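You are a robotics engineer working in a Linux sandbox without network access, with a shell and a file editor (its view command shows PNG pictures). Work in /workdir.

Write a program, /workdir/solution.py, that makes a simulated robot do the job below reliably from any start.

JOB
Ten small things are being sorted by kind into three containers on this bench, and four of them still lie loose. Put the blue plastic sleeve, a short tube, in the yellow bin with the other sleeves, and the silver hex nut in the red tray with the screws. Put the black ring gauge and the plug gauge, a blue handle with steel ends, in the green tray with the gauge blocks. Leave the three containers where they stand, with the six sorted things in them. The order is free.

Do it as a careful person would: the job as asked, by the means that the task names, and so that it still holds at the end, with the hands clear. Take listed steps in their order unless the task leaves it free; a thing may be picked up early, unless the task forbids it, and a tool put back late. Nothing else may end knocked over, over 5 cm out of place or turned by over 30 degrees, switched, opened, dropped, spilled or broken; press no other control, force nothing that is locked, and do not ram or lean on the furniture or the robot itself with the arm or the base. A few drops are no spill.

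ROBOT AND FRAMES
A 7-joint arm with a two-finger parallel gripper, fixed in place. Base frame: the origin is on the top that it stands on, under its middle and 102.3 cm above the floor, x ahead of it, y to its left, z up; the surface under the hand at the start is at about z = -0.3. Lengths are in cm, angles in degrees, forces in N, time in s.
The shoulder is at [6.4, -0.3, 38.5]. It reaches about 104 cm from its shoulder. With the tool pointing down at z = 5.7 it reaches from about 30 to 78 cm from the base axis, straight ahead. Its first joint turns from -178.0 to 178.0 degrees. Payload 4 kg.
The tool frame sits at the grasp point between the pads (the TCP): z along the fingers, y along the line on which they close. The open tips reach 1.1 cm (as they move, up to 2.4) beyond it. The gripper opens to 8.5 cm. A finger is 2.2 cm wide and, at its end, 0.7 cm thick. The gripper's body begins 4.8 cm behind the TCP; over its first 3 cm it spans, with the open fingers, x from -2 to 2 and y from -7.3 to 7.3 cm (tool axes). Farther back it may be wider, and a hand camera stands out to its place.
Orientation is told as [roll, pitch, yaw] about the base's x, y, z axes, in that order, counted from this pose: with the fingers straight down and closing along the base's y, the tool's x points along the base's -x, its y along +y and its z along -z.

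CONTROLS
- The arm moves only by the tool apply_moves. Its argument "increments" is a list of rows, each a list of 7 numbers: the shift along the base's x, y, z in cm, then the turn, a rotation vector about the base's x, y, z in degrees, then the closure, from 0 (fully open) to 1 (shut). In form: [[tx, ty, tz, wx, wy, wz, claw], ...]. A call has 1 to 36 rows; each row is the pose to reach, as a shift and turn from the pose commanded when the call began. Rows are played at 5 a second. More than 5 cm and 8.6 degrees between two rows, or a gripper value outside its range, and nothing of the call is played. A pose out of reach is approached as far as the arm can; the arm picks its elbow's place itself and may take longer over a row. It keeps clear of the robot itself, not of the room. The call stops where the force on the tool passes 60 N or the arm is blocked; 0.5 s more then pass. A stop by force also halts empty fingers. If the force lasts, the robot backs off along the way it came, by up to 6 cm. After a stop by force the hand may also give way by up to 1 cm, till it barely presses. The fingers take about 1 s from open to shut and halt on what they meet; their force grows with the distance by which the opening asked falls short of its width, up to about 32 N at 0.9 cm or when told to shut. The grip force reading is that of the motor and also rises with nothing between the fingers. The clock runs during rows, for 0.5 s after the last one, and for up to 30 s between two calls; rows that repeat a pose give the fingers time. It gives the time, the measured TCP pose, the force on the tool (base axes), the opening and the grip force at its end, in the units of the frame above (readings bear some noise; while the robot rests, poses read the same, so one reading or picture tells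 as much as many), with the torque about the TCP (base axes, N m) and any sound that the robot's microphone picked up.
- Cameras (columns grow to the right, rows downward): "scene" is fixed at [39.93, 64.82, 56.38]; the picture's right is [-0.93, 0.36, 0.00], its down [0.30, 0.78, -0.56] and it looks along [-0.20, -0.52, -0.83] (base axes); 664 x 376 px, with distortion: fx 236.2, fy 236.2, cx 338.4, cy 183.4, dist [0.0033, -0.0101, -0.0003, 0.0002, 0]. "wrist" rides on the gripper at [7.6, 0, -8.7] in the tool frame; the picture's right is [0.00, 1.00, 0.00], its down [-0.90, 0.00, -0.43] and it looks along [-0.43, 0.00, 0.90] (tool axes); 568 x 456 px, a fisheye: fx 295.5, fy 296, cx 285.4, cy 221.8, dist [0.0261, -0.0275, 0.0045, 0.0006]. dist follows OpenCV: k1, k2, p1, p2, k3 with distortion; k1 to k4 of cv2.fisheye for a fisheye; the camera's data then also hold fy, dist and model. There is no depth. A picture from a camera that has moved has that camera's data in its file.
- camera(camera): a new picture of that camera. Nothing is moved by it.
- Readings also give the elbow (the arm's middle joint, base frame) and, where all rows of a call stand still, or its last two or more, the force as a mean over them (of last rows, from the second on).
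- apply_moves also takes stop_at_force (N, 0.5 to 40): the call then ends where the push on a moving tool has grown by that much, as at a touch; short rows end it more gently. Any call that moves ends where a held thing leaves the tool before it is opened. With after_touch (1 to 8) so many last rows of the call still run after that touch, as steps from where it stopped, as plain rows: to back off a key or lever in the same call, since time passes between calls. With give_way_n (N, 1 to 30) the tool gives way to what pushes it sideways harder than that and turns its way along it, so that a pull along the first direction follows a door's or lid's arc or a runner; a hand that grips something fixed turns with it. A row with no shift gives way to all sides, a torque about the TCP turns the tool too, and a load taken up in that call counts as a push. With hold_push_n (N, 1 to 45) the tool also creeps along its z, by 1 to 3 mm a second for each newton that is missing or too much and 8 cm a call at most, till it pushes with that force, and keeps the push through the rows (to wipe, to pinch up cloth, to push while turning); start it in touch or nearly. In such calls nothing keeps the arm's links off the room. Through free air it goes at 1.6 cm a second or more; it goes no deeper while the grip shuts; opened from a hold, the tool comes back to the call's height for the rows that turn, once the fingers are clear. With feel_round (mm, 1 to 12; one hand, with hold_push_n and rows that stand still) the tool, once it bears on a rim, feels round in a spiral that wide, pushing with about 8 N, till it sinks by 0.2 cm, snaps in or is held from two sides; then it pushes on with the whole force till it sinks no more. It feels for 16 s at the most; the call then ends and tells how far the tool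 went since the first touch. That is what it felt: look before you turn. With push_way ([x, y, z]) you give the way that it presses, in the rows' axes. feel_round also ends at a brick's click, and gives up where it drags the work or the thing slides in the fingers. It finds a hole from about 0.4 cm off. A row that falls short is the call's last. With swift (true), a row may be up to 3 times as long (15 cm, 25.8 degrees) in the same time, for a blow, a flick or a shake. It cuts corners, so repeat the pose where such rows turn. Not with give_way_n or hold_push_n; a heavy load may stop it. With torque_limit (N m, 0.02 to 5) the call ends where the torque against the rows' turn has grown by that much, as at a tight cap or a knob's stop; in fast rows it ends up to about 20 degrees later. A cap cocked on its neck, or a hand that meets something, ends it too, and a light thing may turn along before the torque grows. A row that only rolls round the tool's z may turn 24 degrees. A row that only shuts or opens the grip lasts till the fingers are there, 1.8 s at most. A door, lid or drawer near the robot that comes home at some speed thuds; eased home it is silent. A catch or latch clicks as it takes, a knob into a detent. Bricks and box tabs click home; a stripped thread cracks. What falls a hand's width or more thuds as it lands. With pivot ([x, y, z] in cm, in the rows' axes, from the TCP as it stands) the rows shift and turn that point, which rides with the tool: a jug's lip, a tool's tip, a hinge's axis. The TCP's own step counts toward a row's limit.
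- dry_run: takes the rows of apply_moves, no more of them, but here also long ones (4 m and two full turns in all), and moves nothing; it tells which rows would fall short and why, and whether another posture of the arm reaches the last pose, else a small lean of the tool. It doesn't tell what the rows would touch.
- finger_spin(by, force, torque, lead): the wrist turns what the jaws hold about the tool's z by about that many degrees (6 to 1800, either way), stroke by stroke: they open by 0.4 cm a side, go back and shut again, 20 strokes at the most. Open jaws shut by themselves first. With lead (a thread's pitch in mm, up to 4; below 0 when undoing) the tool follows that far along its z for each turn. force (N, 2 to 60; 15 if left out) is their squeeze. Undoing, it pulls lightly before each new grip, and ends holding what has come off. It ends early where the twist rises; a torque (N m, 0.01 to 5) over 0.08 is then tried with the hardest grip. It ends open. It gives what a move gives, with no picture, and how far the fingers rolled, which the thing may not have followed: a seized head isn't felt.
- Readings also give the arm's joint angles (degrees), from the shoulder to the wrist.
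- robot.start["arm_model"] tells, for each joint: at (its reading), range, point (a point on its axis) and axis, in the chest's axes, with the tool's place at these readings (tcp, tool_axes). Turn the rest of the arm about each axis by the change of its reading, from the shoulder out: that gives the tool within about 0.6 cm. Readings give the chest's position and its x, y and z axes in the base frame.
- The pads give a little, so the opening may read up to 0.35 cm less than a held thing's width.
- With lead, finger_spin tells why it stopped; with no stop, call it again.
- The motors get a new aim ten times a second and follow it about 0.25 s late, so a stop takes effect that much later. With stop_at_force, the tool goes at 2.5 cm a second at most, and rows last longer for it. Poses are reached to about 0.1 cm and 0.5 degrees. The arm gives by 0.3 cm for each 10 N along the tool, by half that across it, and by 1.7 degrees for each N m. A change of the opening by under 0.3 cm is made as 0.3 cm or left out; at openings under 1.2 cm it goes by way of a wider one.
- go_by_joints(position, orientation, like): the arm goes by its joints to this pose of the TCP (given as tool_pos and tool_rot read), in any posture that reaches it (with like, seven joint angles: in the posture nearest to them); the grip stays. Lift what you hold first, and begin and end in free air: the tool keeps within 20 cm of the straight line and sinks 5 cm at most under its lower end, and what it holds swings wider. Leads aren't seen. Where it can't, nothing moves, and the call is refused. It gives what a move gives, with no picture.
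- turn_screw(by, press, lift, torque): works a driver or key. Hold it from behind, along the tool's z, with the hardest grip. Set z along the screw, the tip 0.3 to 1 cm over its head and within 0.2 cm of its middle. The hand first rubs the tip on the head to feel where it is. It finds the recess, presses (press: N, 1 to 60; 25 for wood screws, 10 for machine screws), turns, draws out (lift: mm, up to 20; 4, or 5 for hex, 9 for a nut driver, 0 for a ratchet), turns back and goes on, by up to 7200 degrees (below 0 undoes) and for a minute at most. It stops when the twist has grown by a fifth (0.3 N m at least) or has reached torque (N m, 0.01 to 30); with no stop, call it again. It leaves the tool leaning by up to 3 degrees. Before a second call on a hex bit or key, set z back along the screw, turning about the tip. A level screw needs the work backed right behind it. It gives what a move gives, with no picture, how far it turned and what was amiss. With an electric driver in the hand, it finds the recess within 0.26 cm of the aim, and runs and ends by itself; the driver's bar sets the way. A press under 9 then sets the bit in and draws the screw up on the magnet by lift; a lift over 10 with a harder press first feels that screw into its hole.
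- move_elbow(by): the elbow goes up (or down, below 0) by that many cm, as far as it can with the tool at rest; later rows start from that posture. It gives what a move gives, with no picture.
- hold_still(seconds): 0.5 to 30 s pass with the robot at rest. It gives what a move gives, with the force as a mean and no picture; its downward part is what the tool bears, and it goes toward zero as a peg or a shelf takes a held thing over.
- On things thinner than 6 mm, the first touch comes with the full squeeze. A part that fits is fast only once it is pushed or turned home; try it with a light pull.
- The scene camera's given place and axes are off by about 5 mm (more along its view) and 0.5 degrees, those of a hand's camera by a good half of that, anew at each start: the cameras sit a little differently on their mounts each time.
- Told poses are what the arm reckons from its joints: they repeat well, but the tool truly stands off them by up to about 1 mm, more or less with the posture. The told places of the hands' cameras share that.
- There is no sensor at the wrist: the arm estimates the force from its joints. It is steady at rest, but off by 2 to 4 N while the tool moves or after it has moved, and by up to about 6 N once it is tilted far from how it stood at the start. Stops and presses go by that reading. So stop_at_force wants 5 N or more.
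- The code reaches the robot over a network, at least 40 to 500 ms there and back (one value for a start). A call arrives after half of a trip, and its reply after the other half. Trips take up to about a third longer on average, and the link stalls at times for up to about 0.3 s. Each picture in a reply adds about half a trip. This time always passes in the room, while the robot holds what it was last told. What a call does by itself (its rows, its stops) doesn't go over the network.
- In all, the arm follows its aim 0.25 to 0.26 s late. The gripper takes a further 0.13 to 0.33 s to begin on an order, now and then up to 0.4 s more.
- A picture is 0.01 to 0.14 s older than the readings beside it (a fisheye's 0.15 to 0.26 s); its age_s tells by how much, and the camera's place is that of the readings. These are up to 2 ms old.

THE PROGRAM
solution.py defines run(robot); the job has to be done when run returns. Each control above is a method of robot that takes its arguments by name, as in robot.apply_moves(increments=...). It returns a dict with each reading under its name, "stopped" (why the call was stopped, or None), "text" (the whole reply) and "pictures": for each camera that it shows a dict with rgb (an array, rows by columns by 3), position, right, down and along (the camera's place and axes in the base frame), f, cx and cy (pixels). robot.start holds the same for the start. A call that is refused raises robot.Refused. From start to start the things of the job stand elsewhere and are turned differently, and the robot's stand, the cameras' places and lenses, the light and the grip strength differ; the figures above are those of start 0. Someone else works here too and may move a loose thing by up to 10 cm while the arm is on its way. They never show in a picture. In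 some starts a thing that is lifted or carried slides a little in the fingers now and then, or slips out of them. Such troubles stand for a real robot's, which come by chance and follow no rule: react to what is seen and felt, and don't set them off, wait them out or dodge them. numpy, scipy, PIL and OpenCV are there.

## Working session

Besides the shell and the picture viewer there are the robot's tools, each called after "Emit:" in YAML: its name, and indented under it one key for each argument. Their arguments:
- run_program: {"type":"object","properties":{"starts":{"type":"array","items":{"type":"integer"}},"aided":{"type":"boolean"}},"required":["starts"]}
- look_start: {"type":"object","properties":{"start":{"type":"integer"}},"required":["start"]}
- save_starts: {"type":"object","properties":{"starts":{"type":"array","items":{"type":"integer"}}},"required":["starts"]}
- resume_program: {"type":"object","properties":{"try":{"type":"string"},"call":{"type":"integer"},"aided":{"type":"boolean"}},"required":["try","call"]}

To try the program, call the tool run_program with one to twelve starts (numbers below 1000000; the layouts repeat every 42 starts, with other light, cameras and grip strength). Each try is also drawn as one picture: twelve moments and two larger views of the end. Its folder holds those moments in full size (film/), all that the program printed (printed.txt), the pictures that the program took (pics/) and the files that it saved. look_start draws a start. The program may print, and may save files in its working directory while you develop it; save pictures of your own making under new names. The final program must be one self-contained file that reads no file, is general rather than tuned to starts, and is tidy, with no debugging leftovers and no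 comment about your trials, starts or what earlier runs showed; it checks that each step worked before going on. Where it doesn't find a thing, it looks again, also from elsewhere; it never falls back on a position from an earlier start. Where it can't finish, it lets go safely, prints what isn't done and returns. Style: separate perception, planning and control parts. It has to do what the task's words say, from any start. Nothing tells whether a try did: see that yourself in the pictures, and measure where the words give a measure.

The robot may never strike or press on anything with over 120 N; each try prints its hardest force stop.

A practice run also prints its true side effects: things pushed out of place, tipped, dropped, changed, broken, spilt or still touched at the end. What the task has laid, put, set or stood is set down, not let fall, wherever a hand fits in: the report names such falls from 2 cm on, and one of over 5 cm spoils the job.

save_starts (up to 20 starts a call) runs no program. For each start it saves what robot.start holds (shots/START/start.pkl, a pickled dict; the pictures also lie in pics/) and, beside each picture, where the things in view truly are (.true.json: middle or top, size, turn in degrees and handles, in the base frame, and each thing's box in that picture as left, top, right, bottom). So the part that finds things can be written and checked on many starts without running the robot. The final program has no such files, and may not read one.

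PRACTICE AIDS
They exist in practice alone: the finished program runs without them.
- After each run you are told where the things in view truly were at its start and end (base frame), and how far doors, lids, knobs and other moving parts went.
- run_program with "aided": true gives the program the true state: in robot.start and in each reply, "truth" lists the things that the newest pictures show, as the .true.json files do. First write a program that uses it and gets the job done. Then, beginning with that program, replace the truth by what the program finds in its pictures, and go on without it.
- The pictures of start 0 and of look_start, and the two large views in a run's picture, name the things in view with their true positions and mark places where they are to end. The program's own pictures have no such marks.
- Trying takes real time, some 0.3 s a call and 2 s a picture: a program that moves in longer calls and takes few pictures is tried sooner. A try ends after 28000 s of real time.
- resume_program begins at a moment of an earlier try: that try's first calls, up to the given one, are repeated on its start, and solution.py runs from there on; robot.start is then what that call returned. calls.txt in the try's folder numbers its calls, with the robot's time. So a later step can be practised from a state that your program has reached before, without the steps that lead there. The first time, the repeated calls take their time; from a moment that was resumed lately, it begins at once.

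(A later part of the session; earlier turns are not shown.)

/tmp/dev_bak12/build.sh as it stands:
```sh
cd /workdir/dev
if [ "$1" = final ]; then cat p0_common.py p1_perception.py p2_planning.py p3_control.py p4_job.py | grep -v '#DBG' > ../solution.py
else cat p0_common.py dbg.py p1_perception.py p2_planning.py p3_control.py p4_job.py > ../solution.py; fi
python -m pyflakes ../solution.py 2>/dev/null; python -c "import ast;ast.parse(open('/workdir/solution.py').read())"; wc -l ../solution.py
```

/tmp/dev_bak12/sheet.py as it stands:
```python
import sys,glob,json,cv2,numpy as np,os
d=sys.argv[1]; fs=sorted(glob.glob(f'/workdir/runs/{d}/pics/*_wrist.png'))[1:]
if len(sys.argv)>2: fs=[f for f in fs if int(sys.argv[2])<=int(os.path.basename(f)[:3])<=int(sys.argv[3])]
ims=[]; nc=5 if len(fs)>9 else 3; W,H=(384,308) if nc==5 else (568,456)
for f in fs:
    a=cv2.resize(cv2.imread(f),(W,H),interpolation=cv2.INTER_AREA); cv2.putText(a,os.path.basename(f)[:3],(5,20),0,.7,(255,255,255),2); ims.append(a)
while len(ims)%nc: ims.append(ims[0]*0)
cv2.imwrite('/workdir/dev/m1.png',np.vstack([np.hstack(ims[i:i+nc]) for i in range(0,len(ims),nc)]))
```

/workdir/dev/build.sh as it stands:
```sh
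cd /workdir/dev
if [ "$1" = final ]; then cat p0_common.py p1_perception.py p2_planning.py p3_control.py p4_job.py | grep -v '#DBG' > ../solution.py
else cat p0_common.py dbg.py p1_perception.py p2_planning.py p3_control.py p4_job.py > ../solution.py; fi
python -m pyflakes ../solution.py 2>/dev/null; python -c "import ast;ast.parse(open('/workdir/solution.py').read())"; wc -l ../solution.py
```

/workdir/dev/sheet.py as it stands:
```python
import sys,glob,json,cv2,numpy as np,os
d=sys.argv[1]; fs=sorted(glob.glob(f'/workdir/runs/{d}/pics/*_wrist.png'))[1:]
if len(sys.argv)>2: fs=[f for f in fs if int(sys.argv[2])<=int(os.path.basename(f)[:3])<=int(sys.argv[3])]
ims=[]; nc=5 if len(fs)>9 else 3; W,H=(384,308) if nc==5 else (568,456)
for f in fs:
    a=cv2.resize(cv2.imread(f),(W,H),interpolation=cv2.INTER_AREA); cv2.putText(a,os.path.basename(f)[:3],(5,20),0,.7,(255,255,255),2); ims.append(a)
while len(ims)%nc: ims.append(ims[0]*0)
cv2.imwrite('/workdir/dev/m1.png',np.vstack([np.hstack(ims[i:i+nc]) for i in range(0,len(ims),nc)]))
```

```bash
cd /workdir && cat dev/p0_common.py; grep -n "^def \|^class \|    def " dev/p1_perception.py
```

```text
"""Sorts four loose parts into the containers that hold their kind.

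Lengths are in cm and angles in radians, in the robot's base frame, unless a
name says otherwise. The file's parts are geometry, the models of the robot and
of the things, perception, planning, control and the job itself.
"""
import contextlib
import functools
import heapq
import itertools
from collections import namedtuple
from dataclasses import dataclass, field, replace

import cv2
import numpy as np
from scipy import ndimage
from scipy.spatial import ConvexHull
from scipy.spatial.transform import Rotation

# =============================================================================
# Geometry
# =============================================================================

DEG = np.pi / 180
UP = np.array([0.0, 0.0, 1.0])

Pose = namedtuple("Pose", "position axes")
# An upright block with rounded corners; all obstacles are made of these.
Solid = namedtuple("Solid", "x y yaw half_x half_y rounding bottom top")


def turn(axis, angle):
    """Rotation matrices about the axis "x", "y" or "z", for one angle or many."""
    unit = np.eye(3)["xyz".index(axis)]
    return Rotation.from_rotvec(np.multiply.outer(angle, unit)).as_matrix()


def angle_between(axes, others):
    """The angle of the turn that takes one set of axes to another."""
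    return np.arccos(np.clip((np.sum(axes * others, axis=(-2, -1)) - 1) / 2, -1, 1))


def wrap(angle, period=2 * np.pi):
    return (angle + period / 2) % period - period / 2


def combinations(*values):
    """All combinations of the given values, as one flat array for each."""
    return [column.ravel() for column in np.meshgrid(*values, indexing="ij")]


def place_points(points, positions, axes):
    """Tool-frame points at many poses: poses by points by 3."""
    return positions[:, None] + points[:, :3] @ axes.transpose(0, 2, 1)


def distances_to_each(solids, points):
    """Yields the points' distances to each solid in turn; below 0 within it."""
    x, y, z = (np.ascontiguousarray(points[..., k], np.float32) for k in range(3))
    for solid in solids:
        solid = Solid(*map(float, solid))
        cos, sin = float(np.cos(solid.yaw)), float(np.sin(solid.yaw))
        dx, dy = x - solid.x, y - solid.y
        along = np.abs(cos * dx + sin * dy) - (solid.half_x - solid.rounding)
        across = np.abs(cos * dy - sin * dx) - (solid.half_y - solid.rounding)
        level = corner_distance(along, across) - solid.rounding
        yield corner_distance(level, np.maximum(z - solid.top, solid.bottom - z))


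def distance_to_solids(solids, points):
    return functools.reduce(np.minimum, distances_to_each(solids, points), np.full(points.shape[:-1], 99, np.float32))


def corner_distance(a, b):
    """The signed distance to a square corner, from those to its two faces."""
    return np.sqrt(np.maximum(a, 0) ** 2 + np.maximum(b, 0) ** 2) + np.minimum(np.maximum(a, b), 0)


# =============================================================================
# The robot's shape
# =============================================================================

FULL_OPENING = 8.5
PAD_HALF_WIDTH, PAD_THICKNESS, PAD_LENGTH = 1.1, 0.7, 3.7
# The robot's own stand: its plate, its foot, the arm's column and the post.
STAND = [Solid(1.0, 4.2, 0, 10.7, 17.5, 0, 6.5, 10.2), Solid(0, 0, 0, 11.0, 11.0, 11.0, -2.0, 7.0),
         Solid(6.0, 0, 0, 5.0, 5.0, 5.0, 10.0, 30.0), Solid(6.0, 0, 0, 7.0, 7.0, 7.0, 28.0, 44.0),
         Solid(-6.5, 17.0, 0, 4.0, 4.0, 4.0, 10.0, 120.0)]


def tip_reach(opening):
    """How far the finger tips reach beyond the TCP; they swing forward as they shut."""
    return np.sqrt(5.75 ** 2 - (opening / 2 - 0.55) ** 2) - 3.3


def tip_drop(axes, opening):
    """How far the lowest corner of the finger tips lies below the TCP."""
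    slope = axes[..., 2, :]
    return (np.abs(slope[..., 0]) * PAD_HALF_WIDTH - slope[..., 2] * tip_reach(opening)
            + np.abs(slope[..., 1]) * (opening / 2 + PAD_THICKNESS))


def finger_spheres(opening):
    """The ends of the fingers, as rows of x, y, z and radius in the tool frame."""
    side, tip = opening / 2, tip_reach(opening)
    one = [(x, side + 0.35, tip - back, 0.38) for x in (-0.8, 0, 0.8) for back in (0.3, 1.0)]
    one += [(x, side + 0.65, tip - back, 0.7) for x in (-0.5, 0.5) for back in (1.7, 2.7)]
    return np.vstack([one, np.multiply(one, [1, -1, 1, 1])])


def body_spheres(opening):
    """The rest of the hand: linkage, palm, wrist and cameras."""
    side, tip = opening / 2, tip_reach(opening)
    knuckle = np.array([side + 2.2, tip - 4.9])
    crank = np.array([5.2 + 0.1 * opening, -6.9 - 0.27 * opening])
    one = [(0, side + 1.3, tip - 3.4, 1.2), (0, 2.0, -8.7, 2.8), (6.0, 3.0, -15.3, 2.2)]
    one += [(0, *(knuckle + share * (crank - knuckle)), 1.5) for share in (0, 0.33, 0.67, 1)]
    one += [(x, side + 0.9, tip - 4.7, 1.0) for x in (-1.2, 1.2)]
    one += [(x, side / 2 + 1.1, tip / 2 - 6.4, 1.1) for x in (-1.1, 1.1)]
    middle = [(8.3, 0, -10.2, 2.5), (6.0, 0, -15.3, 2.2)]
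    middle += [(0, 0, z, 4.2) for z in np.arange(-11.5, -26, -2.5)]
    return np.vstack([one, np.multiply(one, [1, -1, 1, 1]), middle])


def hand_spheres(opening):
    return np.vstack([body_spheres(opening), finger_spheres(opening)])


# =============================================================================
# The things of the job
# =============================================================================

# "bevel" is the length and the height of what is cut off the top at a container's front end.
ContainerKind = namedtuple("ContainerKind", "colour length width height wall floor bevel contents_height")
CONTAINERS = {
    "yellow bin": ContainerKind("yellow", 23.0, 14.0, 8.5, 0.5, 0.4, (5.2, 3.9), 5.4),
    "red tray": ContainerKind("red", 20.0, 16.0, 2.4, 0.6, 0.5, (0.0, 0.0), 4.5),
    "green tray": ContainerKind("green", 24.0, 16.0, 2.4, 0.6, 0.5, (0.0, 0.0), 1.5),
}

# Each part is a prism: "length" runs along its axis, and "sides" is 0 where it is round.
PartKind = namedtuple("PartKind", "home colour diameter length bore sides")
PARTS = {
    "sleeve": PartKind("yellow bin", "blue", 3.8, 5.3, 3.0, 0),
    "hex nut": PartKind("red tray", "grey", 3.05, 1.5, 1.7, 6),
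    "plug gauge": PartKind("green tray", "blue", 2.2, 12.4, 0.0, 6),
    "ring gauge": PartKind("green tray", "grey", 5.9, 2.0, 2.6, 0),
}
PLUG_HANDLE_LENGTH = 7.0
PLUG_END_DIAMETER = 1.4

# The spray bottle on the bench: the room it takes, and its yellow body as heights and half widths.
BOTTLE = Solid(0, 0, 0, 6.1, 3.2, 2.5, -1.0, 27.5)
BOTTLE_BODY = [(0.3, 5.2, 2.8), (11.5, 5.2, 2.7), (19.0, 1.5, 1.4)]


@dataclass
class Container:
    name: str
    foot: np.ndarray  # the middle of its underside
    yaw: float        # the heading of its length
    load: list = field(default_factory=list)  # solids for what is in it, in its own frame

    @property
    def kind(self):
        return CONTAINERS[self.name]

    @property
    def floor_z(self):
        return self.foot[2] + self.kind.floor

    @property
    def contents(self):
        solids = []
        for solid in self.load:
            x, y, z = self.to_base([solid.x, solid.y, 0])
            yaw = self.yaw + solid.yaw
            solids.append(solid._replace(x=x, y=y, yaw=yaw, bottom=z + solid.bottom, top=z + solid.top))
        return solids

    def to_base(self, local):
        return self.foot + np.asarray(local, float) @ turn("z", self.yaw).T

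    def wall_distances(self, points):
        """How far points lie within the end walls and within the side walls, seen from above."""
        kind, local = self.kind, (points - self.foot) @ turn("z", self.yaw)
        return np.array([kind.length, kind.width]) / 2 - kind.wall - np.abs(local[..., :2])

    def depth_inside(self, points):
        return self.wall_distances(points).min(axis=-1)

    def wall_heading(self, point):
        return self.yaw + np.pi / 2 * (self.wall_distances(point).argmin() == 0)

    def note_taken(self, point):
        x, y, z = (point - self.foot) @ turn("z", self.yaw)
        self.load.append(Solid(x, y, 0, 1.0, 1.0, 1.0, z, z + self.kind.contents_height))

    def block(self):
        x, y, z = self.foot
        return Solid(x, y, self.yaw, self.kind.length / 2, self.kind.width / 2, 0, z, z + self.kind.height)

    def walls(self):
        kind = self.kind
        a, b, t = kind.length / 2, kind.width / 2, kind.wall / 2
        walls = [(a - t, 0, t, b), (t - a, 0, t, b), (0, b - t, a, t), (0, t - b, a, t)]
        return [Solid(*self.to_base([x, y, 0])[:2], self.yaw, half_x, half_y, 0,
                      self.foot[2], self.foot[2] + kind.height) for x, y, half_x, half_y in walls]

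    def solids(self):
        return self.walls() + self.contents


@dataclass
class Part:
    name: str
    foot: np.ndarray  # the point under its middle on what it rests on
    yaw: float        # lying: the heading of its axis; upright: that of a corner
    lying: bool       # whether its axis is level
    perch: float = 0  # how far a tray's rim, on which it leans, holds its foot up
    rim: float = 0    # the heading of that rim

    @property
    def kind(self):
        return PARTS[self.name]

    @property
    def height(self):
        if not self.lying:
            return self.kind.length
        return self.kind.diameter * (np.cos(30 * DEG) if self.kind.sides else 1)

    @property
    def radius(self):
        return self.kind.diameter / 2

    @property
    def slack(self):
        """How far its spheres may stand out beyond it; the plug gauge's ends differ in length."""
        return 1.7 if self.name == "plug gauge" else 0.7

    @property
    def middle(self):
        return self.foot + UP * self.height / 2

    def solids(self):
        x, y, z = self.foot
        radius, half, top = self.radius, self.kind.length / 2, z + self.height
        if not self.lying:
            return [Solid(x, y, 0, radius, radius, radius, z, top)]
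        if self.name != "plug gauge":
            return [Solid(x, y, self.yaw, half, radius, 0, z, top)]
        end = PLUG_END_DIAMETER / 2
        return [Solid(x, y, self.yaw, PLUG_HANDLE_LENGTH / 2, radius, 0, z, top),
                Solid(x, y, self.yaw, half, end, 0, z, self.middle[2] + end)]

    def spheres(self):
        """Spheres that fill the part, as rows of x, y, z and radius."""
        radius = min(self.radius, self.height / 2 + 0.15)
        if self.lying:
            half = max(self.kind.length / 2 - radius / 2, 0)
            offsets = np.outer(np.linspace(-half, half, 9), turn("z", self.yaw)[:, 0])
        elif self.height > 2 * self.radius:
            offsets = np.outer([-1, 0, 1], UP * (self.height / 2 - 0.8 * radius))
        else:
            offsets = turn("z", np.arange(12) * 30 * DEG)[:, :, 0] * (self.radius - 0.85 * radius)
        return np.column_stack([self.middle + offsets, np.full(len(offsets), radius)])


9:def colour_masks(rgb):
14:    def hues(middle, spread):
29:def edge_field(lab, blur):
38:def sample(image, pixels):
43:def sight_blocked(camera, points, solids, margin):
51:def level_grid(middle, half_x, half_y, step):
57:def blobs_as_solids(mask, grid, least_cells, margin, bottom, top):
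70:class Picture:
73:    def __init__(self, data, robot_spheres):
88:    def project(self, points):
102:    def rays(self, pixels):
109:    def at_height(self, rays, z):
113:    def pixel_size(self, points):
116:    def slant(self, point):
121:    def unhidden(self, spheres):
130:    def clear_of(self, solids, margin):
135:    def shows(self, points, mask=True):
140:    def read(self, name, blur, pixels):
152:    def edge_support(self, starts, ends, blur):
159:def hand_camera_error(picture, tool, opening):
175:class Outline:
178:    def __init__(self, corners, spacing, colour, symmetry, holes=(), least_slant=0.0):
198:    def agreement(self, picture, feet, yaws, slack):
211:        def mean(values, weights):
225:    def support(self, pictures, feet, yaws, slack):
231:    def fit(self, pictures, foot, spread):
249:def container_outline(name):
259:def bottle_outline():
268:def part_outline(name, lying):
281:def blob_places(picture, colour, z, least_area):
289:def round_places(picture, radii, z, most):
304:def matches(outline, pictures, guesses, bench_z, least_score):
324:def find_container(name, pictures, bench_z, known):
332:def find_bottles(pictures, bench_z, known, containers):
342:def find_again(part, picture, askew):
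360:def find_load(container, picture):
372:def find_tall_things(pictures, bench_z, explained):
390:class Scene:
395:    def __init__(self):
407:    def add_to_survey(self, picture):
415:    def find_containers(self):
419:    def find_obstacles(self):
427:    def close_survey(self, z):
439:    def update(self, picture):
445:    def follow_container(self, known, picture):
447:        def agreement(container):
458:    def notice_parts(self, picture):
460:        def superseded(old):
477:    def weigh(self, picture, place, names, spread):
502:    def forget(self, name, near=None):
506:    def expect(self, part):
515:    def clutter(self):
519:    def best_sightings(self):
523:    def parts(self):
526:    def part_solids(self, ignore=None):
529:    def solids(self, ignore=None):
532:    def blocks(self):
536:    def resting_point(self, point):
540:    def settled(self, part):
553:    def may_have_fallen(self, name, place):
556:    def in_plain_view(self, picture, points, ignore=None):
560:    def beyond_known_bench(self, points):
566:    def is_sorted(self, part):
570:    def unsorted(self):
575:    def more_to_come(self, part):
```

```bash
cd /workdir && cat dev/p1_perception.py | sed -n 1,330p
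```

```text
# =============================================================================
# Perception
# =============================================================================

WORK_RADIUS = 120.0
AROUND = np.array([[1, 0, 0], [-1, 0, 0], [0, 1, 0], [0, -1, 0]])


def colour_masks(rgb):
    """Which pixels have each of the colours that the things of the job have."""
    hue, saturation, value = cv2.split(cv2.cvtColor(cv2.GaussianBlur(rgb, (0, 0), 0.7), cv2.COLOR_RGB2HSV))
    chroma = saturation * value

    def hues(middle, spread):
        return np.abs(wrap(hue - middle, 360)) < spread

    vivid = {"yellow": hues(47, 13) & (saturation + 1.6 * chroma > 1.05),
             "red": hues(0, 17) & (saturation > 0.2) & (chroma > 0.1),
             "green": hues(135, 45) & (saturation > 0.2) & (chroma > 0.06),
             "blue": hues(218, 20) & (saturation > 0.22) & (chroma > 0.09)}
    # In the yellow light within the bin, the sides of a blue thing look dark and colourless.
    warm = vivid["yellow"] | vivid["red"]
    shaded = ndimage.binary_fill_holes(warm | vivid["blue"]) & ~warm & (value < 0.55)
    vivid["blue"] = ndimage.binary_propagation(vivid["blue"], mask=vivid["blue"] | shaded)
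    masks = {name: ndimage.binary_fill_holes(mask) for name, mask in vivid.items()}
    return {**masks, "grey": (saturation < 0.25) | (value < 0.22)}


def edge_field(lab, blur):
    """Edges as vectors: their angle is twice the gradient's, their length from 0 (none) to 1 (stark)."""
    smooth = cv2.GaussianBlur(lab, (0, 0), blur)
    dx, dy = (cv2.Scharr(smooth, -1, *order, scale=np.hypot(blur, 1.0) / 32) for order in ((1, 0), (0, 1)))
    doubled = np.dstack([(dx * dx - dy * dy).sum(axis=2), (2 * dx * dy).sum(axis=2)])
    slope = np.sqrt(np.linalg.norm(doubled, axis=2, keepdims=True)) + 1e-6
    return doubled / (slope * (slope + 4.0))


def sample(image, pixels):
    """An image's values at a table of pixel places; 0 outside it."""
    return cv2.remap(np.asarray(image, np.float32), np.asarray(pixels, np.float32), None, cv2.INTER_LINEAR)


def sight_blocked(camera, points, solids, margin):
    """Whether solids stand between a camera and points."""
    blocked = np.zeros(points.shape[:-1], bool)
    for share in np.linspace(0.1, 0.95, 20) ** 2:
        blocked |= distance_to_solids(solids, points + share * (camera - points)) < margin
    return blocked


def level_grid(middle, half_x, half_y, step):
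    """Points in rows (y) and columns (x) on the level plane through a middle point."""
    x, y = np.meshgrid(np.arange(-half_x, half_x + step / 2, step), np.arange(-half_y, half_y + step / 2, step))
    return middle + np.dstack([x, y, np.zeros_like(x)])


def blobs_as_solids(mask, grid, least_cells, margin, bottom, top):
    """A rounded block around each blob of a mask over a level grid."""
    labels, count = ndimage.label(ndimage.binary_dilation(mask, iterations=2))
    solids = []
    for label in range(1, count + 1):
        points = grid[mask & (labels == label)]
        if len(points) >= least_cells:
            (x, y), size, angle = cv2.minAreaRect(np.float32(points[:, :2]))
            half_x, half_y = np.array(size) / 2 + margin
            solids.append(Solid(x, y, angle * DEG, half_x, half_y, min(0.7 * min(half_x, half_y), 2.5), bottom, top))
    return solids


class Picture:
    """A camera's picture, with its geometry, its colours and edges, and what the robot hides in it."""

    def __init__(self, data, robot_spheres):
        self.position = np.array(data["position"], float)
        self.axes = np.column_stack([data["right"], data["down"], data["along"]])
        self.focal = np.array([data["f"], data["fy"]], np.float32)
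        self.centre = np.array([data["cx"], data["cy"]], np.float32)
        self.distortion = [float(value) for value in data["dist"]]
        self.from_hand = data["model"] == "fisheye"
        rgb = np.asarray(data["rgb"], np.float32) / 255
        self.lab = cv2.cvtColor(rgb, cv2.COLOR_RGB2Lab)
        self.colours = colour_masks(rgb)
        self.size = rgb.shape[1::-1]
        self.sparse_rays = self.rays(np.dstack(np.meshgrid(*(np.arange(1.5, side, 4) for side in self.size))))
        self.usable = self.unhidden(robot_spheres)
        self.layers = {}

    def project(self, points):
        x, y, z = np.moveaxis(np.float32((points - self.position) @ self.axes), -1, 0)
        if self.from_hand:
            aside = np.hypot(x, y) + 1e-6
            angle = np.minimum(np.arctan2(aside, z), 1.5)
            scale = angle * np.polyval(np.float32([*self.distortion[::-1], 1]), angle ** 2) / aside
            return np.stack([x * scale, y * scale], axis=-1) * self.focal + self.centre
        k1, k2, p1, p2, k3 = self.distortion
        depth = np.maximum(z, np.hypot(x, y) / 2.2 + 1e-6)
        x, y = x / depth, y / depth
        square = x * x + y * y
        scale = 1 + square * (k1 + square * (k2 + square * k3)) + 2 * (p1 * y + p2 * x)
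        return np.stack([x * scale + p2 * square, y * scale + p1 * square], axis=-1) * self.focal + self.centre

    def rays(self, pixels):
        undistort = cv2.fisheye.undistortPoints if self.from_hand else cv2.undistortPoints
        flat = np.float64((pixels - self.centre) / self.focal).reshape(-1, 1, 2)
        flat = undistort(flat, np.eye(3), np.array(self.distortion))[:, 0]
        rays = np.column_stack([flat, np.ones(len(flat))]) @ self.axes.T
        return (rays / np.linalg.norm(rays, axis=1, keepdims=True)).reshape(*pixels.shape[:-1], 3)

    def at_height(self, rays, z):
        """Where rays come down to a height; far away for those that don't."""
        return self.position + rays * (z - self.position[2]) / np.minimum(rays[..., 2:], -0.02)

    def pixel_size(self, points):
        return np.linalg.norm(points - self.position, axis=-1) / self.focal[0]

    def slant(self, point):
        """How far from straight down the camera looks at a point."""
        offset = self.position - point
        return np.arctan2(np.linalg.norm(offset[:2]), offset[2])

    def unhidden(self, spheres):
        """A mask of the pixels within the lens's circle that see past the robot."""
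        offsets = spheres[:, :3] - self.position
        grazing = np.sum(offsets ** 2, axis=1) - (1.2 * spheres[:, 3] + 0.25) ** 2
        apart = grazing > 16.0  # the others stand for the camera's own housing
        hidden = (self.sparse_rays @ offsets[apart].T > np.sqrt(grazing[apart])).any(axis=2)
        hidden |= self.sparse_rays @ self.axes[:, 2] < np.cos(62 * DEG)
        return cv2.resize(np.float32(~hidden), self.size) * self.clear_of(STAND, 0.8)

    def clear_of(self, solids, margin):
        """A mask of the pixels that see past some solids."""
        blocked = sight_blocked(self.position, self.at_height(self.sparse_rays, -1.0), solids, margin)
        return cv2.resize(np.float32(~blocked), self.size)

    def shows(self, points, mask=True):
        """Whether points fall within a mask, or the whole picture, and aren't behind the robot."""
        columns, rows = np.moveaxis(self.project(points), -1, 0)
        return ndimage.map_coordinates(self.usable * mask, [rows, columns], order=0) > 0.5

    def read(self, name, blur, pixels):
        """The edge field or a colour's mask at a table of pixel places, blurred by so many pixels."""
        scale = min(1.4 / blur, 1.0)
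        if (name, blur) not in self.layers:
            image = cv2.resize(self.lab if name == "edges" else np.float32(self.colours[name]), None,
                               fx=scale, fy=scale, interpolation=cv2.INTER_AREA)
            sigma = blur * scale
            layer = edge_field(image, sigma) if name == "edges" else cv2.GaussianBlur(image, (0, 0), sigma)
            self.layers[name, blur] = np.int16(layer * 1000)
        places = np.float32((pixels + 0.5) * scale - 0.5)
        return cv2.remap(self.layers[name, blur], places, None, cv2.INTER_LINEAR) / 1000

    def edge_support(self, starts, ends, blur):
        """How well the picture's edges run along short lines, given by the pixels of their ends."""
        dx, dy = np.moveaxis(ends - starts, -1, 0)
        edges = self.read("edges", blur, (starts + ends) / 2)
        return (edges[..., 0] * (dy * dy - dx * dx) - edges[..., 1] * 2 * dx * dy) / (dx * dx + dy * dy + 1e-9)


def hand_camera_error(picture, tool, opening):
    """How far the hand camera sits off its told place, in the tool frame, judged by the pads' edges."""
    side, tip, front = opening / 2, tip_reach(opening), PAD_HALF_WIDTH
    rubber, back, root = side + 0.17, side + 0.75, tip - PAD_LENGTH
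    lines = [[(front, rubber, tip), (front, rubber, root), (front, back, root), (front, back, tip),
              (front, side, tip), (-front, side, tip), (-front, side, tip - 2)]] * np.array([[[1, 1, 1]], [[1, -1, 1]]])
    marks = np.linspace(lines[:, :-1], lines[:, 1:], 7)
    error = np.zeros(3)
    for step, count, blur in ((0.1, 8, 1.4), (0.03, 4, 0.7)):
        errors = error + np.column_stack(combinations(*[np.arange(-count, count + 1) * step] * 3))
        starts, ends = (picture.project(tool.position + (points.reshape(-1, 3) - errors[:, None]) @ tool.axes.T)
                        for points in (marks[:-1], marks[1:]))
        error = errors[picture.edge_support(starts, ends, blur).mean(axis=1).argmax()]
    return error


class Outline:
    """The edges of a convex thing, in short pieces, for matching against pictures."""

    def __init__(self, corners, spacing, colour, symmetry, holes=(), least_slant=0.0):
        """symmetry is the least turn that leaves the thing as it was; holes are (polygon, normal) on its faces."""
        self.colour, self.symmetry, self.least_slant = colour, symmetry, least_slant
        self.size = np.linalg.norm(corners[:, :2], axis=1).max()
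        hull = ConvexHull(corners)
        edges = [(a, b, normal, normal) for polygon, normal in holes for a, b in zip(polygon, np.roll(polygon, 1, 0))]
        for face, k in np.ndindex(hull.neighbors.shape):
            other = hull.neighbors[face, k]
            left, right = hull.equations[[face, other], :3]
            a, b = corners[np.delete(hull.simplices[face], k)]
            if other > face and left @ right < 0.999:
                edges.append((a, b, left, right) if np.cross(left, right) @ (b - a) > 0 else (b, a, left, right))
        pieces = []
        for a, b, left, right in edges:
            ends = np.linspace(a, b, max(round(np.linalg.norm(b - a) / spacing), 1) + 1)
            pieces += [(start, end, left, right) for start, end in zip(ends, ends[1:])]
        self.pieces = np.array(pieces).transpose(1, 0, 2)
        bend = np.sum(self.pieces[2] * self.pieces[3], axis=1)
        self.crisp = (bend < 0.85) | (bend > 0.999)  # the others only show as the rim of a round face

    def agreement(self, picture, feet, yaws, slack):
        """For each pose: how well the picture bears it out (up to 1), and the share of the outline in view."""
        starts, ends, left, right = self.pieces[:, None] @ turn("z", yaws).transpose(0, 2, 1)
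        sight = picture.position - feet[:, None] - starts
        sees_left, sees_right = (np.einsum("npk,npk->np", normal, sight) > 0 for normal in (left, right))
        starts, ends = picture.project(starts + feet[:, None]), picture.project(ends + feet[:, None])
        pixels, lengths = (starts + ends) / 2, np.linalg.norm(ends - starts, axis=2) + 1e-6
        dx, dy = np.moveaxis(ends - starts, 2, 0) / lengths
        outward = np.dstack([-dy, dx]) * np.where(sees_left, 1, -1)[..., None]
        usable = sample(picture.usable, pixels)
        rim = lengths * (sees_left != sees_right)
        shown = np.maximum(rim, lengths * (sees_left & self.crisp))

        def mean(values, weights):
            counted = np.maximum((weights * usable).sum(axis=1), 0.7 * weights.sum(axis=1))
            return (values * weights * usable).sum(axis=1) / counted

        blur = 0.7 * 2 ** np.clip(np.round(np.log2(slack / picture.pixel_size(feet[0]))), 0, 4)
        lined_up = mean(picture.edge_support(starts, ends, blur), shown)
        inside, outside = (mean(picture.read(self.colour, blur, pixels + side * (blur + 1) * outward), rim)
                           for side in (-1, 1))
        if self.colour == "grey":  # so is glare on the bench: only the edges tell
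            score = lined_up * np.minimum(0.5 + 1.5 * inside, 1.4)
        else:
            score = 0.4 * lined_up + 0.75 * (inside - outside)
        return score, (shown * usable).sum(axis=1) / shown.sum(axis=1)

    def support(self, pictures, feet, yaws, slack):
        """For each pose, its agreement with several pictures; the sharper and fuller views count more."""
        scores, shares = np.transpose([self.agreement(picture, feet, yaws, slack) for picture in pictures], (1, 0, 2))
        weights = (shares.mean(axis=1) + 1e-3) ** 2 / [picture.pixel_size(feet[0]) ** 2 for picture in pictures]
        return np.average(scores, axis=0, weights=weights)

    def fit(self, pictures, foot, spread):
        """The foot, yaw and score of the best match within about so far of a guess."""
        yaw, step = 0.0, spread / 3
        count = int(np.ceil(self.symmetry / min(1.5 * step / self.size, 20 * DEG)))
        shifts, turns = np.arange(-3, 4) * step, np.linspace(0, self.symmetry, max(count, 1), endpoint=False)
        while True:
            x, y, swing = combinations(shifts, shifts, turns)
            feet = foot + np.column_stack([x, y, np.zeros_like(x)])
            score = self.support(pictures, feet, yaw + swing, max(step, 0.1))
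            foot, yaw = feet[score.argmax()], yaw + swing[score.argmax()]
            if step < 0.07 or score.max() < 0.12:
                return foot, yaw, score.max()
            step /= 2.2
            shifts = np.arange(-2, 3) * step
            turns = 1.5 * shifts / self.size if self.symmetry else [0]


@functools.cache
def container_outline(name):
    kind = CONTAINERS[name]
    back, front, (cut_length, cut_height) = -kind.length / 2, kind.length / 2, kind.bevel
    profile = {(back, 0), (front, 0), (front, kind.height - cut_height), (front - cut_length, kind.height),
               (back, kind.height)}
    corners = np.array([(x, side * kind.width / 2, z) for x, z in profile for side in (-1, 1)])
    return Outline(corners, 2.0, kind.colour, 2 * np.pi if cut_length else np.pi)


@functools.cache
def bottle_outline():
    """The outline of the bottle's body, which its head hides from straight above."""
    spokes = turn("z", np.arange(20) * 18 * DEG)[:, :, 0]
    oval = np.sign(spokes) * np.abs(spokes) ** 0.75
    corners = np.vstack([oval * [half_x, half_y, 0] + UP * z for z, half_x, half_y in BOTTLE_BODY])
    return Outline(corners, 2.0, "yellow", np.pi, least_slant=17 * DEG)


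@functools.cache
def part_outline(name, lying):
    """The outline of a part; of the plug gauge, that of its handle."""
    kind, part = PARTS[name], Part(name, np.zeros(3), 0.0, lying)
    frame = np.roll(np.eye(3), 1, axis=0) if lying else np.eye(3)
    spokes = turn("z", np.linspace(0, 2 * np.pi, kind.sides or 20, endpoint=False))[:, :, 0] @ frame.T
    length = PLUG_HANDLE_LENGTH if name == "plug gauge" else kind.length
    faces = [(part.middle + normal * length / 2, normal) for normal in (frame[:, 2], -frame[:, 2])]
    corners = np.vstack([middle + spokes * part.radius for middle, _ in faces])
    holes = [(middle + spokes * kind.bore / 2, normal) for middle, normal in faces if kind.bore]
    symmetry = np.pi if lying else 2 * np.pi / kind.sides if kind.sides else 0
    return Outline(corners, max(length / 4, 0.5), kind.colour, symmetry, holes)


def blob_places(picture, colour, z, least_area):
    """Where the blobs of a colour would lie at a height."""
    count, _, stats, middles = cv2.connectedComponentsWithStats(np.uint8(picture.colours[colour] * picture.usable))
    places = picture.at_height(picture.rays(np.nan_to_num(middles)), z)
    areas = stats[:, cv2.CC_STAT_AREA] * picture.pixel_size(places) ** 2
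    return [places[k] for k in range(1, count) if areas[k] > least_area and stats[k, cv2.CC_STAT_AREA] > 15]


def round_places(picture, radii, z, most):
    """Where, at a height, edges run most nearly around circles of the given radii."""
    step, reach = 0.25, min(1.8 * (picture.position[2] - z), 75.0)
    ahead = picture.axes[:, 2] * [1, 1, 0] * reach / 2
    grid = level_grid([*picture.position[:2], z] + ahead, reach, reach, step)
    pixels = picture.project(grid)
    edges = edge_field(sample(picture.lab, pixels), 0.6) * cv2.erode(sample(picture.usable, pixels), None)[..., None]
    x, y, _ = np.moveaxis(level_grid(np.zeros(3), 3.5, 3.5, step), 2, 0)
    weights = sum(np.exp(-((np.hypot(x, y) - radius) / 0.25) ** 2) for radius in radii)
    response = sum(cv2.filter2D(edges[..., k], -1, weights * wave(2 * np.arctan2(y, x)) / weights.sum())
                   for k, wave in enumerate((np.cos, np.sin)))
    peaks = (response == cv2.dilate(response, np.ones((11, 11)))) & (response > 0.1)
    return list(grid[peaks][np.argsort(-response[peaks])[:most]])


def matches(outline, pictures, guesses, bench_z, least_score):
    """The feet and yaws of the good fits near some guesses, best first, each from the nearest pictures of it."""
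    fits = []
    for guess in guesses:
        showing = [picture for picture in pictures if picture.slant(guess) >= outline.least_slant
                   and picture.shows(guess + 0.5 * outline.size * AROUND).sum() > 1]
        showing.sort(key=lambda picture: picture.pixel_size(guess))
        done = any(np.linalg.norm((foot - guess)[:2]) < 0.3 * outline.size for foot, _, _ in fits)
        if showing and not done and np.linalg.norm(guess) < WORK_RADIUS:
            foot, yaw, _ = outline.fit(showing[:4], np.array([*guess[:2], bench_z]), 0.65 * outline.size)
            # Judged loosely, as the cameras' places and the bench's height may be a little off.
            fits.append((foot, yaw, outline.support(showing[:4], foot[None], [yaw], 1.2)[0]))
    log('   match', outline.colour, [(f[0][:2].round(1).tolist(), round(float(f[2]), 2)) for f in fits])  #DBG
    found = []
    for foot, yaw, score in sorted(fits, key=lambda fit: -fit[2]):
        if score > least_score and all(np.linalg.norm(foot - better) > 1.5 * outline.size for better, _ in found):
            found.append((foot, yaw))
    return found


def find_container(name, pictures, bench_z, known):
    """The container that best fits the pictures, starting from the newest one and from what is known."""
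    kind = CONTAINERS[name]
    guesses = blob_places(pictures[-1], kind.colour, bench_z + kind.height / 2, 50) + ([known.foot] if known else [])
    found = matches(container_outline(name), pictures, guesses, bench_z, 0.45)
    return Container(name, *found[0]) if found else None
```

```bash
cd /workdir && cat dev/p1_perception.py | sed -n 330,600p; cd dev && python sheet.py 020_start4223; cat offplan.py
```

```text
def find_bottles(pictures, bench_z, known, containers):
    """Solids for whatever looks like the spray bottle."""
    guesses = [np.array([bottle.x, bottle.y, bench_z + 10]) for bottle in known]
    guesses += [place for place in blob_places(pictures[-1], "yellow", bench_z + 10, 25)
                if all(container.depth_inside(place) < -4 for container in containers)]
    return [BOTTLE._replace(x=foot[0], y=foot[1], yaw=yaw)
            for foot, yaw in matches(bottle_outline(), pictures, guesses, bench_z, 0.33)
            if all(container.depth_inside(foot) < -4 for container in containers)]


def find_again(part, picture, askew):
    """A part as a close picture shows it, or None if it isn't about where it was.

    One that is hidden, or may lie askew and matches roughly, is taken to lie where it did.
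    """
    outline = part_outline(part.name, part.lying)
    _, share = outline.agreement(picture, part.foot[None], [part.yaw], 0.1)
    if share[0] < 0.5:
        log('   again hidden', share)  #DBG
        return part
    foot, yaw, score = outline.fit([picture], part.foot, 1.0)
    turned = part.lying and abs(wrap(yaw - part.yaw, np.pi)) > 7 * DEG
    log('   again', share.round(2), round(score, 2), (foot - part.foot).round(2), round(wrap(yaw - part.yaw, np.pi) / DEG))  #DBG
    if score < 0.4 or turned or np.linalg.norm(foot - part.foot) > 0.9:
        return part if askew and score > 0.25 else None
    return replace(part, foot=foot)


def find_load(container, picture):
    """Blocks around whatever breaks the evenness of a container's floor, and around what can't be seen of it."""
    kind = container.kind
    local = level_grid(UP * kind.floor, kind.length / 2 - 1.8, kind.width / 2 - 1.8, 0.2)
    floor = container.to_base(local)
    starkness = np.linalg.norm(picture.read("edges", 0.7, picture.project(floor)), axis=2)
    shown = picture.shows(floor)
    taken = shown & (starkness > 0.5) & ~sight_blocked(picture.position, floor, container.walls(), 1.2)
    return [solid for mask in (taken, ~shown)
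            for solid in blobs_as_solids(mask, local, 40, 0.0, kind.floor, kind.floor + kind.contents_height)]


def find_tall_things(pictures, bench_z, explained):
    """Blocks over the spots where some picture shows a coloured thing standing and none shows it bare."""
    grid = level_grid(UP * bench_z, WORK_RADIUS, WORK_RADIUS, 1.0)
    possible, witnesses = np.ones(grid.shape[:2], bool), np.zeros(grid.shape[:2], int)
    for picture in pictures:
        vivid = np.any([mask for name, mask in picture.colours.items() if name != "grey"], axis=0)
        vivid = ndimage.binary_dilation(vivid, iterations=3 if picture.from_hand else 7)
        probes = grid[possible][:, None] + np.outer([1.5, 4.0, 7.0, 10.0], UP)
        shown = picture.shows(probes, picture.clear_of(explained, 2.0)) & (picture.pixel_size(probes) < 0.45)
        coloured = picture.shows(probes, vivid) & shown
        witnesses[possible] += coloured.sum(axis=1) > 2
        possible[possible] = (coloured | ~shown).all(axis=1)
    return blobs_as_solids(possible & (witnesses > 1), grid, 15, 1.5, bench_z, BOTTLE.top)


Sighting = namedtuple("Sighting", "part certainty pixel_size")


class Scene:
    """What is known of the bench and the things on it."""

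    SHARP = 0.2  # the coarsest size of a pixel at which a part isn't missed

    def __init__(self):
        self.bench_z = -0.3  # a rough guess, till the bench has been felt
        self.survey = []
        self.containers = {}
        self.bottles = []
        self.tall_things = []
        self.sightings = []
        self.first_places = []  # solids where the parts lay before any was moved
        self.expected = {}      # where each part was last left

    # ---- learning from pictures ----

    def add_to_survey(self, picture):
        self.survey.append(picture)
        self.containers = self.find_containers()
        self.find_obstacles()
        self.notice_parts(picture)
        for one in self.survey:
            one.layers.clear()

    def find_containers(self):
        found = [find_container(name, self.survey, self.bench_z, self.containers.get(name)) for name in CONTAINERS]
        return {container.name: container for container in found if container}

    def find_obstacles(self):
        for container in self.containers.values():
            steepest = min(self.survey, key=lambda picture: picture.slant(container.foot) + (not picture.from_hand))
            container.load = find_load(container, steepest)
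        self.bottles = find_bottles(self.survey, self.bench_z, self.bottles, self.containers.values())
        explained = [container.block() for container in self.containers.values()] + self.bottles
        self.tall_things = find_tall_things(self.survey, self.bench_z, explained)

    def close_survey(self, z):
        """Fits all things once more, now that the bench's height is known."""
        self.bench_z = z
        for container in self.containers.values():
            container.foot[2] = z
        self.containers.update(self.find_containers())
        self.find_obstacles()
        self.sightings = [old._replace(part=replace(old.part, foot=self.resting_point(old.part.foot)))
                          for old in self.sightings]
        self.first_places = self.part_solids()
        self.survey.clear()

    def update(self, picture):
        if picture.from_hand:
            for container in self.containers.values():
                self.follow_container(container, picture)
        self.notice_parts(picture)

    def follow_container(self, known, picture):
        """Notes where a container now stands, if a picture clearly shows that it has been moved."""
        def agreement(container):
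            outline = container_outline(container.name)
            return np.ravel(outline.agreement(picture, container.foot[None], [container.yaw], 0.3))

        score, share = agreement(known)
        log('   box', known.name, round(score, 2), round(share, 2))  #DBG
        found = share > 0.5 and score < 0.45 and find_container(known.name, [picture], self.bench_z, known)
        if found and agreement(found)[0] > max(score + 0.25, 0.5) and np.linalg.norm(found.foot - known.foot) < 20:
            log('MOVED', known.name, known.foot.round(1), found.foot.round(1), agreement(found).round(2))  #DBG
            known.foot, known.yaw = found.foot, known.yaw + wrap(found.yaw - known.yaw, np.pi)

    def notice_parts(self, picture):
        """Replaces the sightings whose places a picture shows well enough by those that it gives."""
        def superseded(old):
            return (picture.pixel_size(old.part.foot) < max(1.1 * old.pixel_size, 0.14)
                    and self.in_plain_view(picture, old.part.spheres()[:, :3], old.part.name).all())

        self.sightings = [old for old in self.sightings if not superseded(old)]
        for place in blob_places(picture, "blue", self.bench_z + 1.8, 4.0):
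            self.weigh(picture, place, ["sleeve", "plug gauge"], 3.0)
        for name in ("ring gauge", "hex nut"):
            kind = PARTS[name]
            radii = np.array([kind.diameter, kind.bore]) * (0.46 if kind.sides else 0.5)
            places = round_places(picture, radii, self.bench_z + kind.length, 7)
            if name in self.expected:
                on_edge = round_places(picture, [kind.length / 2], self.bench_z + 0.8 * kind.diameter, 12)
                places += [place for place in on_edge if self.may_have_fallen(name, place)]
            for place in places:
                self.weigh(picture, place, [name], 1.5)

    def weigh(self, picture, place, names, spread):
        """Notes the part that best explains a picture at a place, unless it is something else that lies there."""
        if np.linalg.norm(place) > WORK_RADIUS:
            return
        options = []
        for name, fallen in itertools.product(names, (False, True)):
            if name == "plug gauge" and fallen:
                continue
            lying, grey = fallen or name == "plug gauge", PARTS[name].colour == "grey"
            foot, yaw, score = part_outline(name, lying).fit([picture], self.resting_point(place), spread)
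            part = self.settled(Part(name, foot, yaw, lying))
            if score > 0.3 and abs(part.foot[2] - foot[2]) > 0.2:
                foot, yaw, score = part_outline(name, lying).fit([picture], part.foot, 1.0)
                part = replace(part, foot=foot, yaw=yaw)
            if score > 0.5 and grey:
                others = self.clutter + self.part_solids(name) + sum((c.contents for c in self.containers.values()), [])
                score -= 0.3 * sight_blocked(picture.position, part.middle[None], others, 0.3)[0]
            # Many things look like a grey part on its edge, so that needs a reason.
            unlikely = grey and not self.may_have_fallen(name, place)
            options.append((score - fallen * (0.22 if unlikely else 0.03), part))
        score, part = max(options, key=lambda option: option[0])
        if score > 0.52:
            log('   saw', part.name, part.foot.round(2), round(part.yaw / DEG), 'lying' * part.lying, round(score, 2), 'px', picture.pixel_size(part.foot).round(2))  #DBG
            self.sightings.append(Sighting(part, score - picture.pixel_size(part.foot), picture.pixel_size(part.foot)))

    def forget(self, name, near=None):
        self.sightings = [old for old in self.sightings if old.part.name != name
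                          or (near is not None and np.linalg.norm(old.part.foot - near) > 4.0)]

    def expect(self, part):
        """Takes a part to lie where it was put, till a picture tells."""
        self.forget(part.name)
        self.sightings.append(Sighting(part, 0.0, self.SHARP))
        self.expected[part.name] = part.foot

    # ---- questions ----

    @property
    def clutter(self):
        return self.tall_things + self.bottles

    @property
    def best_sightings(self):
        return {sighting.part.name: sighting for sighting in sorted(self.sightings, key=lambda one: one.certainty)}

    @property
    def parts(self):
        return {name: sighting.part for name, sighting in self.best_sightings.items()}

    def part_solids(self, ignore=None):
        return [solid for part in self.parts.values() if part.name != ignore for solid in part.solids()]

    def solids(self, ignore=None):
        return self.clutter + self.part_solids(ignore) + sum((c.solids() for c in self.containers.values()), [])

    def blocks(self):
        """All things on the bench, with the containers as closed blocks."""
        return self.clutter + self.part_solids() + [container.block() for container in self.containers.values()]

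    def resting_point(self, point):
        floors = [container.floor_z for container in self.containers.values() if container.depth_inside(point) > 0]
        return np.array([point[0], point[1], max(floors, default=self.bench_z)])

    def settled(self, part):
        """A part at the height at which it would come to rest; across a tray's wall, it leans on the rim."""
        foot, spheres = self.resting_point(part.foot), part.spheres()
        for container in self.containers.values():
            rim = container.foot[2] + container.kind.height - foot[2]
            across = container.depth_inside(np.vstack([foot, spheres[:, :3]])) + container.kind.wall / 2
            across *= np.sign(across[0])
            low_end, overhang = (across[1:] + spheres[:, 3]).max(), (spheres[:, 3] - across[1:]).max()
            if overhang > part.slack and rim < 3.0:
                perch = rim * (1 - across[0] / low_end)
                return replace(part, foot=foot + UP * perch, perch=perch, rim=container.wall_heading(foot))
        return replace(part, foot=foot)

    def may_have_fallen(self, name, place):
        return name in self.expected and np.linalg.norm(place - self.expected[name]) < 9.0

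    def in_plain_view(self, picture, points, ignore=None):
        around = points[:, None] + 2.0 * AROUND
        return picture.shows(around).all(axis=1) & ~sight_blocked(picture.position, points, self.solids(ignore), 1.0)

    def beyond_known_bench(self, points):
        """How far points lie outside the span of the robot's stand, the containers and the parts."""
        known = [solid for solid in STAND + self.solids() + self.first_places if solid not in self.clutter]
        hull = cv2.convexHull(np.float32([(solid.x, solid.y) for solid in known]))
        return np.array([-cv2.pointPolygonTest(hull, (float(x), float(y)), True) for x, y, _ in points])

    def is_sorted(self, part):
        spheres = part.spheres()
        return np.all(self.containers[part.kind.home].depth_inside(spheres[:, :3]) > spheres[:, 3] - part.slack)

    def unsorted(self):
        """The names of the parts that aren't known to lie in their containers."""
        parts = self.parts
        return [name for name in PARTS if name not in parts or not self.is_sorted(parts[name])]

    def more_to_come(self, part):
        """Whether another part still needs room in the same container."""
        return any(name != part.name and PARTS[name].home == part.kind.home for name in self.unsorted())


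import sys,time,pickle,resource,tracemalloc; sys.path.insert(0,'..')
import solution; solution.log=lambda *a:0
from solution import *
import ds,glob,json,os
def layouts():
    if os.path.exists('L.pkl'): return pickle.load(open('L.pkl','rb'))
    out={}
    for d in sorted(glob.glob('../runs/0*')):
        s=int(d.split('start')[1])%42
        if not os.path.exists(d+'/log.json'): continue
        LG=json.load(open(d+'/log.json')); lay=ds.layout([t for l in LG for t in l['truth']]); P={}
        if lay is None: continue
        for l in LG[::-1]: P.update(ds.parts(l['truth'],lay))
        if len(P)==4: out[s]=(lay,P)
    pickle.dump(out,open('L.pkl','wb')); return out
LOAD={'yellow bin':[(7,0,2.4,2.4),(-7,0,2.4,2.4)],'red tray':[(-5.2,-3.9,1.5,2.5),(-5.8,3.6,1.7,1.5)],'green tray':[(-8,-3,2.1,.8),(-8,3,2.1,1.6)]}
K=Kinematics(pickle.load(open('../shots/0/start.pkl','rb')))
def make(lay,P):
    sc=Scene(); o,a=lay['frame']; sc.bench_z=o[2]
    for n in CONTAINERS:
        k=CONTAINERS[n]; sc.containers[n]=Container(n,lay[n][0],a+(-80*DEG if 'bin' in n else 0),[Solid(x,y,0,hx,hy,.7*min(hx,hy),k.floor,k.floor+k.contents_height) for x,y,hx,hy in LOAD[n]])
    b=lay['bottle'][0]; c=o+turn('z',a)@[91,-13,0]; sc.bottles=[BOTTLE._replace(x=b[0],y=b[1],yaw=a),BOTTLE._replace(x=c[0],y=c[1],yaw=a+.5)]
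    for n,t in P.items(): sc.expect(Part(n,np.array([*t['centre'][:2],o[2]]),t['yaw']*DEG,n=='plug gauge'))
    sc.first_places=sc.part_solids()
    return sc,Planner(K,sc,np.array([7.6,0,-8.7]))
def solve(sc,pl,n):
    notes=[]
    for k in range(4):
        part=sc.parts[n]; v=pl.view(part.middle,24,sc.bench_z+10)
        if v is None: return 'noview',notes
        tr=pl.transfer(part,sc.containers[part.kind.home]); plan=tr or pl.relocation(part)
        if plan is None: return 'noplan',notes
        g,p=plan; notes.append((round(float(g.cost),1),round(float(p.cost),1))+('D',)*(not tr))
        if pl.path(v,g.raised(5),g.opening) is None: return 'noapproach',notes
        if tr and pl.path(g.raised(3),p.hover(),g.width,g) is None: return 'nocarry',notes
        sc.expect(p.part)
        v=pl.view(p.part.middle,24,sc.bench_z+10)
        if v is None or pl.path(p.hover(),v,p.opening) is None: return 'noexit',notes
        if tr: return 'ok',notes
    return 'loop',notes
if __name__=='__main__':
    L=layouts(); rng=np.random.default_rng(int(sys.argv[1])); cnt={}
    for it in range(int(sys.argv[2])):
        s=rng.choice(list(L)); n=rng.choice(list(PARTS)); sc,pl=make(*L[s]); p=sc.parts[n]; o,a=L[s][0]['frame']
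        q=replace(p,foot=p.foot+turn('z',rng.uniform(0,7))[:,0]*rng.uniform(4,10),yaw=rng.uniform(0,7),lying=p.lying or (n=='sleeve' and rng.random()<.3))
        S=q.spheres(); l=(q.foot-o)@turn('z',a)
        if (distance_to_solids(STAND+sc.clutter+sc.part_solids(n)+[c.block() for c in sc.containers.values()],S[:,:3])-S[:,3]).min()<.5 or l[1]<-32 or l[0]<-26: continue
        sc.expect(q); t=time.time(); r,notes=solve(sc,pl,n); cnt[r]=cnt.get(r,0)+1
        if r!='ok' or time.time()-t>12: print(s,n,q.foot[:2].round(1),'yaw',round(q.yaw/DEG),'ly'*int(q.lying),'r %.0f'%np.hypot(q.foot[0]-6,q.foot[1]),'loc',l[:2].round(),r,notes,'%.0fs'%(time.time()-t),flush=True)
    print(len(L),cnt,resource.getrusage(0).ru_maxrss//1024)
```

View /workdir/dev/m1.png

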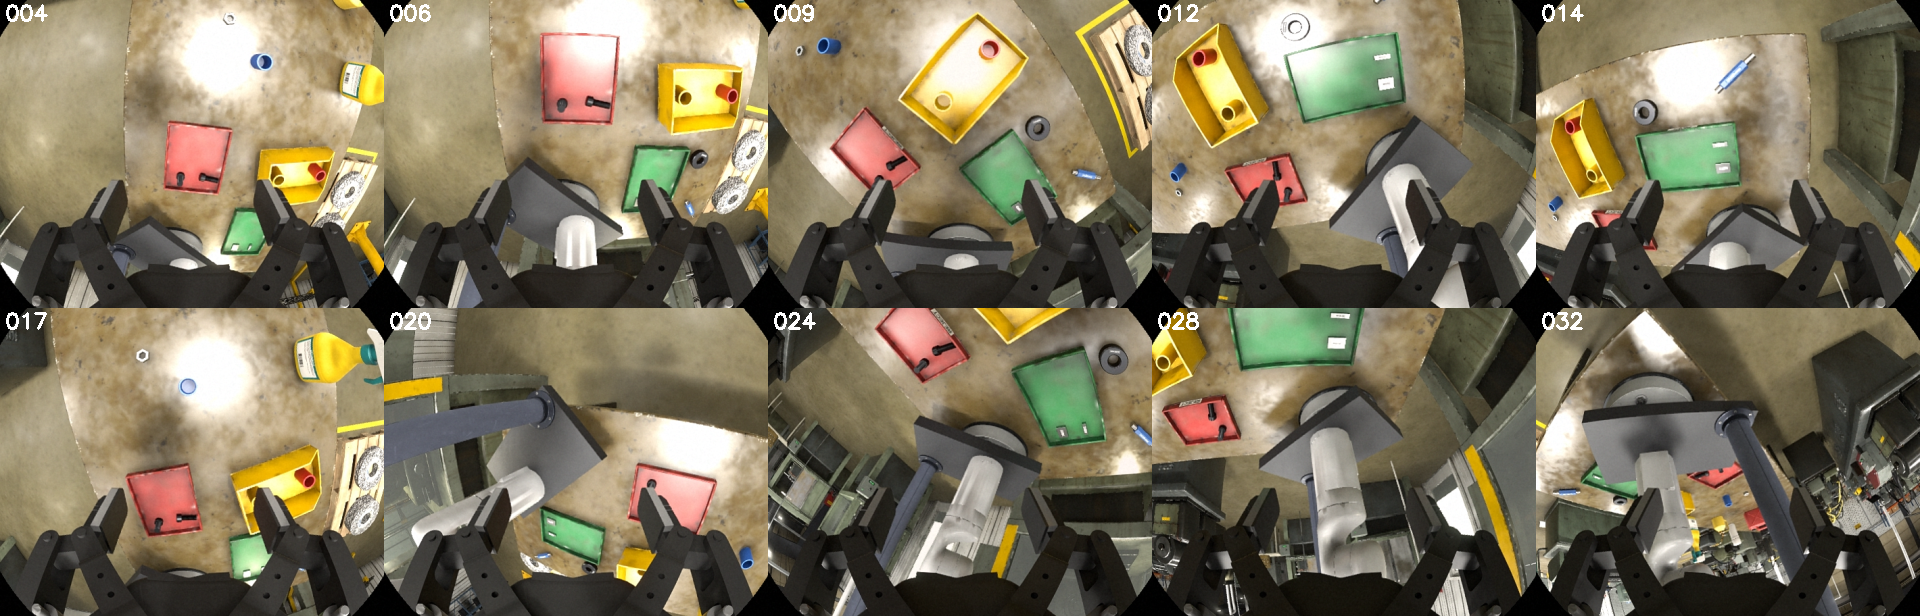

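```bash
cd /workdir/dev && mkdir -p old/v017 && cp p?_*.py old/v017/ && sh build.sh
```

```text
1915 ../solution.py
```

Emit:
run_program:
  starts: [4223]
  aided: true

```text
start 4223: the program ran to its end; ended at 66 s after 26 calls; force stops 0; side effects: none; picture: runs/021_start4223/film.png
truly, at the start (base frame, cm): protective sleeve middle [58.4, 35.6, 1.8], turned -150.0 degrees; yellow parts bin top [51.6, 3.1, -0.5], turned 54.0 degrees; hex nut middle [59.0, 47.7, -0.1], turned -28.0 degrees; reject tray top [30.8, 24.7, -0.4], turned 44.0 degrees; ring gauge middle [41.7, -14.9, 0.1], turned 118.0 degrees; pass tray top [26.7, -11.3, -0.4], turned 44.0 degrees; plug gauge middle [30.1, -33.9, 0.1], turned -97.0 degrees; reject tray middle [30.8, 24.7, 0.3], turned 44.0 degrees; cap screw middle [24.4, 23.4, 1.8], turned 44.0 degrees; cap screw middle [30.2, 18.0, 0.6], turned 44.0 degrees; protective sleeve middle [46.0, 7.2, 2.2], turned 44.0 degrees; spray bottle trigger middle [77.6, 14.3, 21.7], turned to -0.0 degrees (shut 0.0, open 20.0)
truly, at the end (base frame, cm): protective sleeve middle [58.4, 35.6, 1.8], turned -150.0 degrees; hex nut middle [59.0, 47.7, -0.1], turned -28.0 degrees; reject tray top [30.8, 24.7, -0.4], turned 44.0 degrees; ring gauge middle [41.7, -14.9, 0.1], turned 118.0 degrees; pass tray top [26.7, -11.3, -0.4], turned 44.0 degrees; plug gauge middle [30.1, -33.9, 0.1], turned -97.0 degrees
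truly, parts that move: spray bottle trigger turns from 0 (shut) to 20 (open) degrees: -0 at the start, -0 to -0 on the way, -0 at the end
Stopping: there is no clear way for the hand.
Not done: the sleeve isn't in the yellow bin.
Not done: the hex nut isn't in the red tray.
Not done: the plug gauge isn't in the green tray.
Not done: the ring gauge isn't in the green tray.
```

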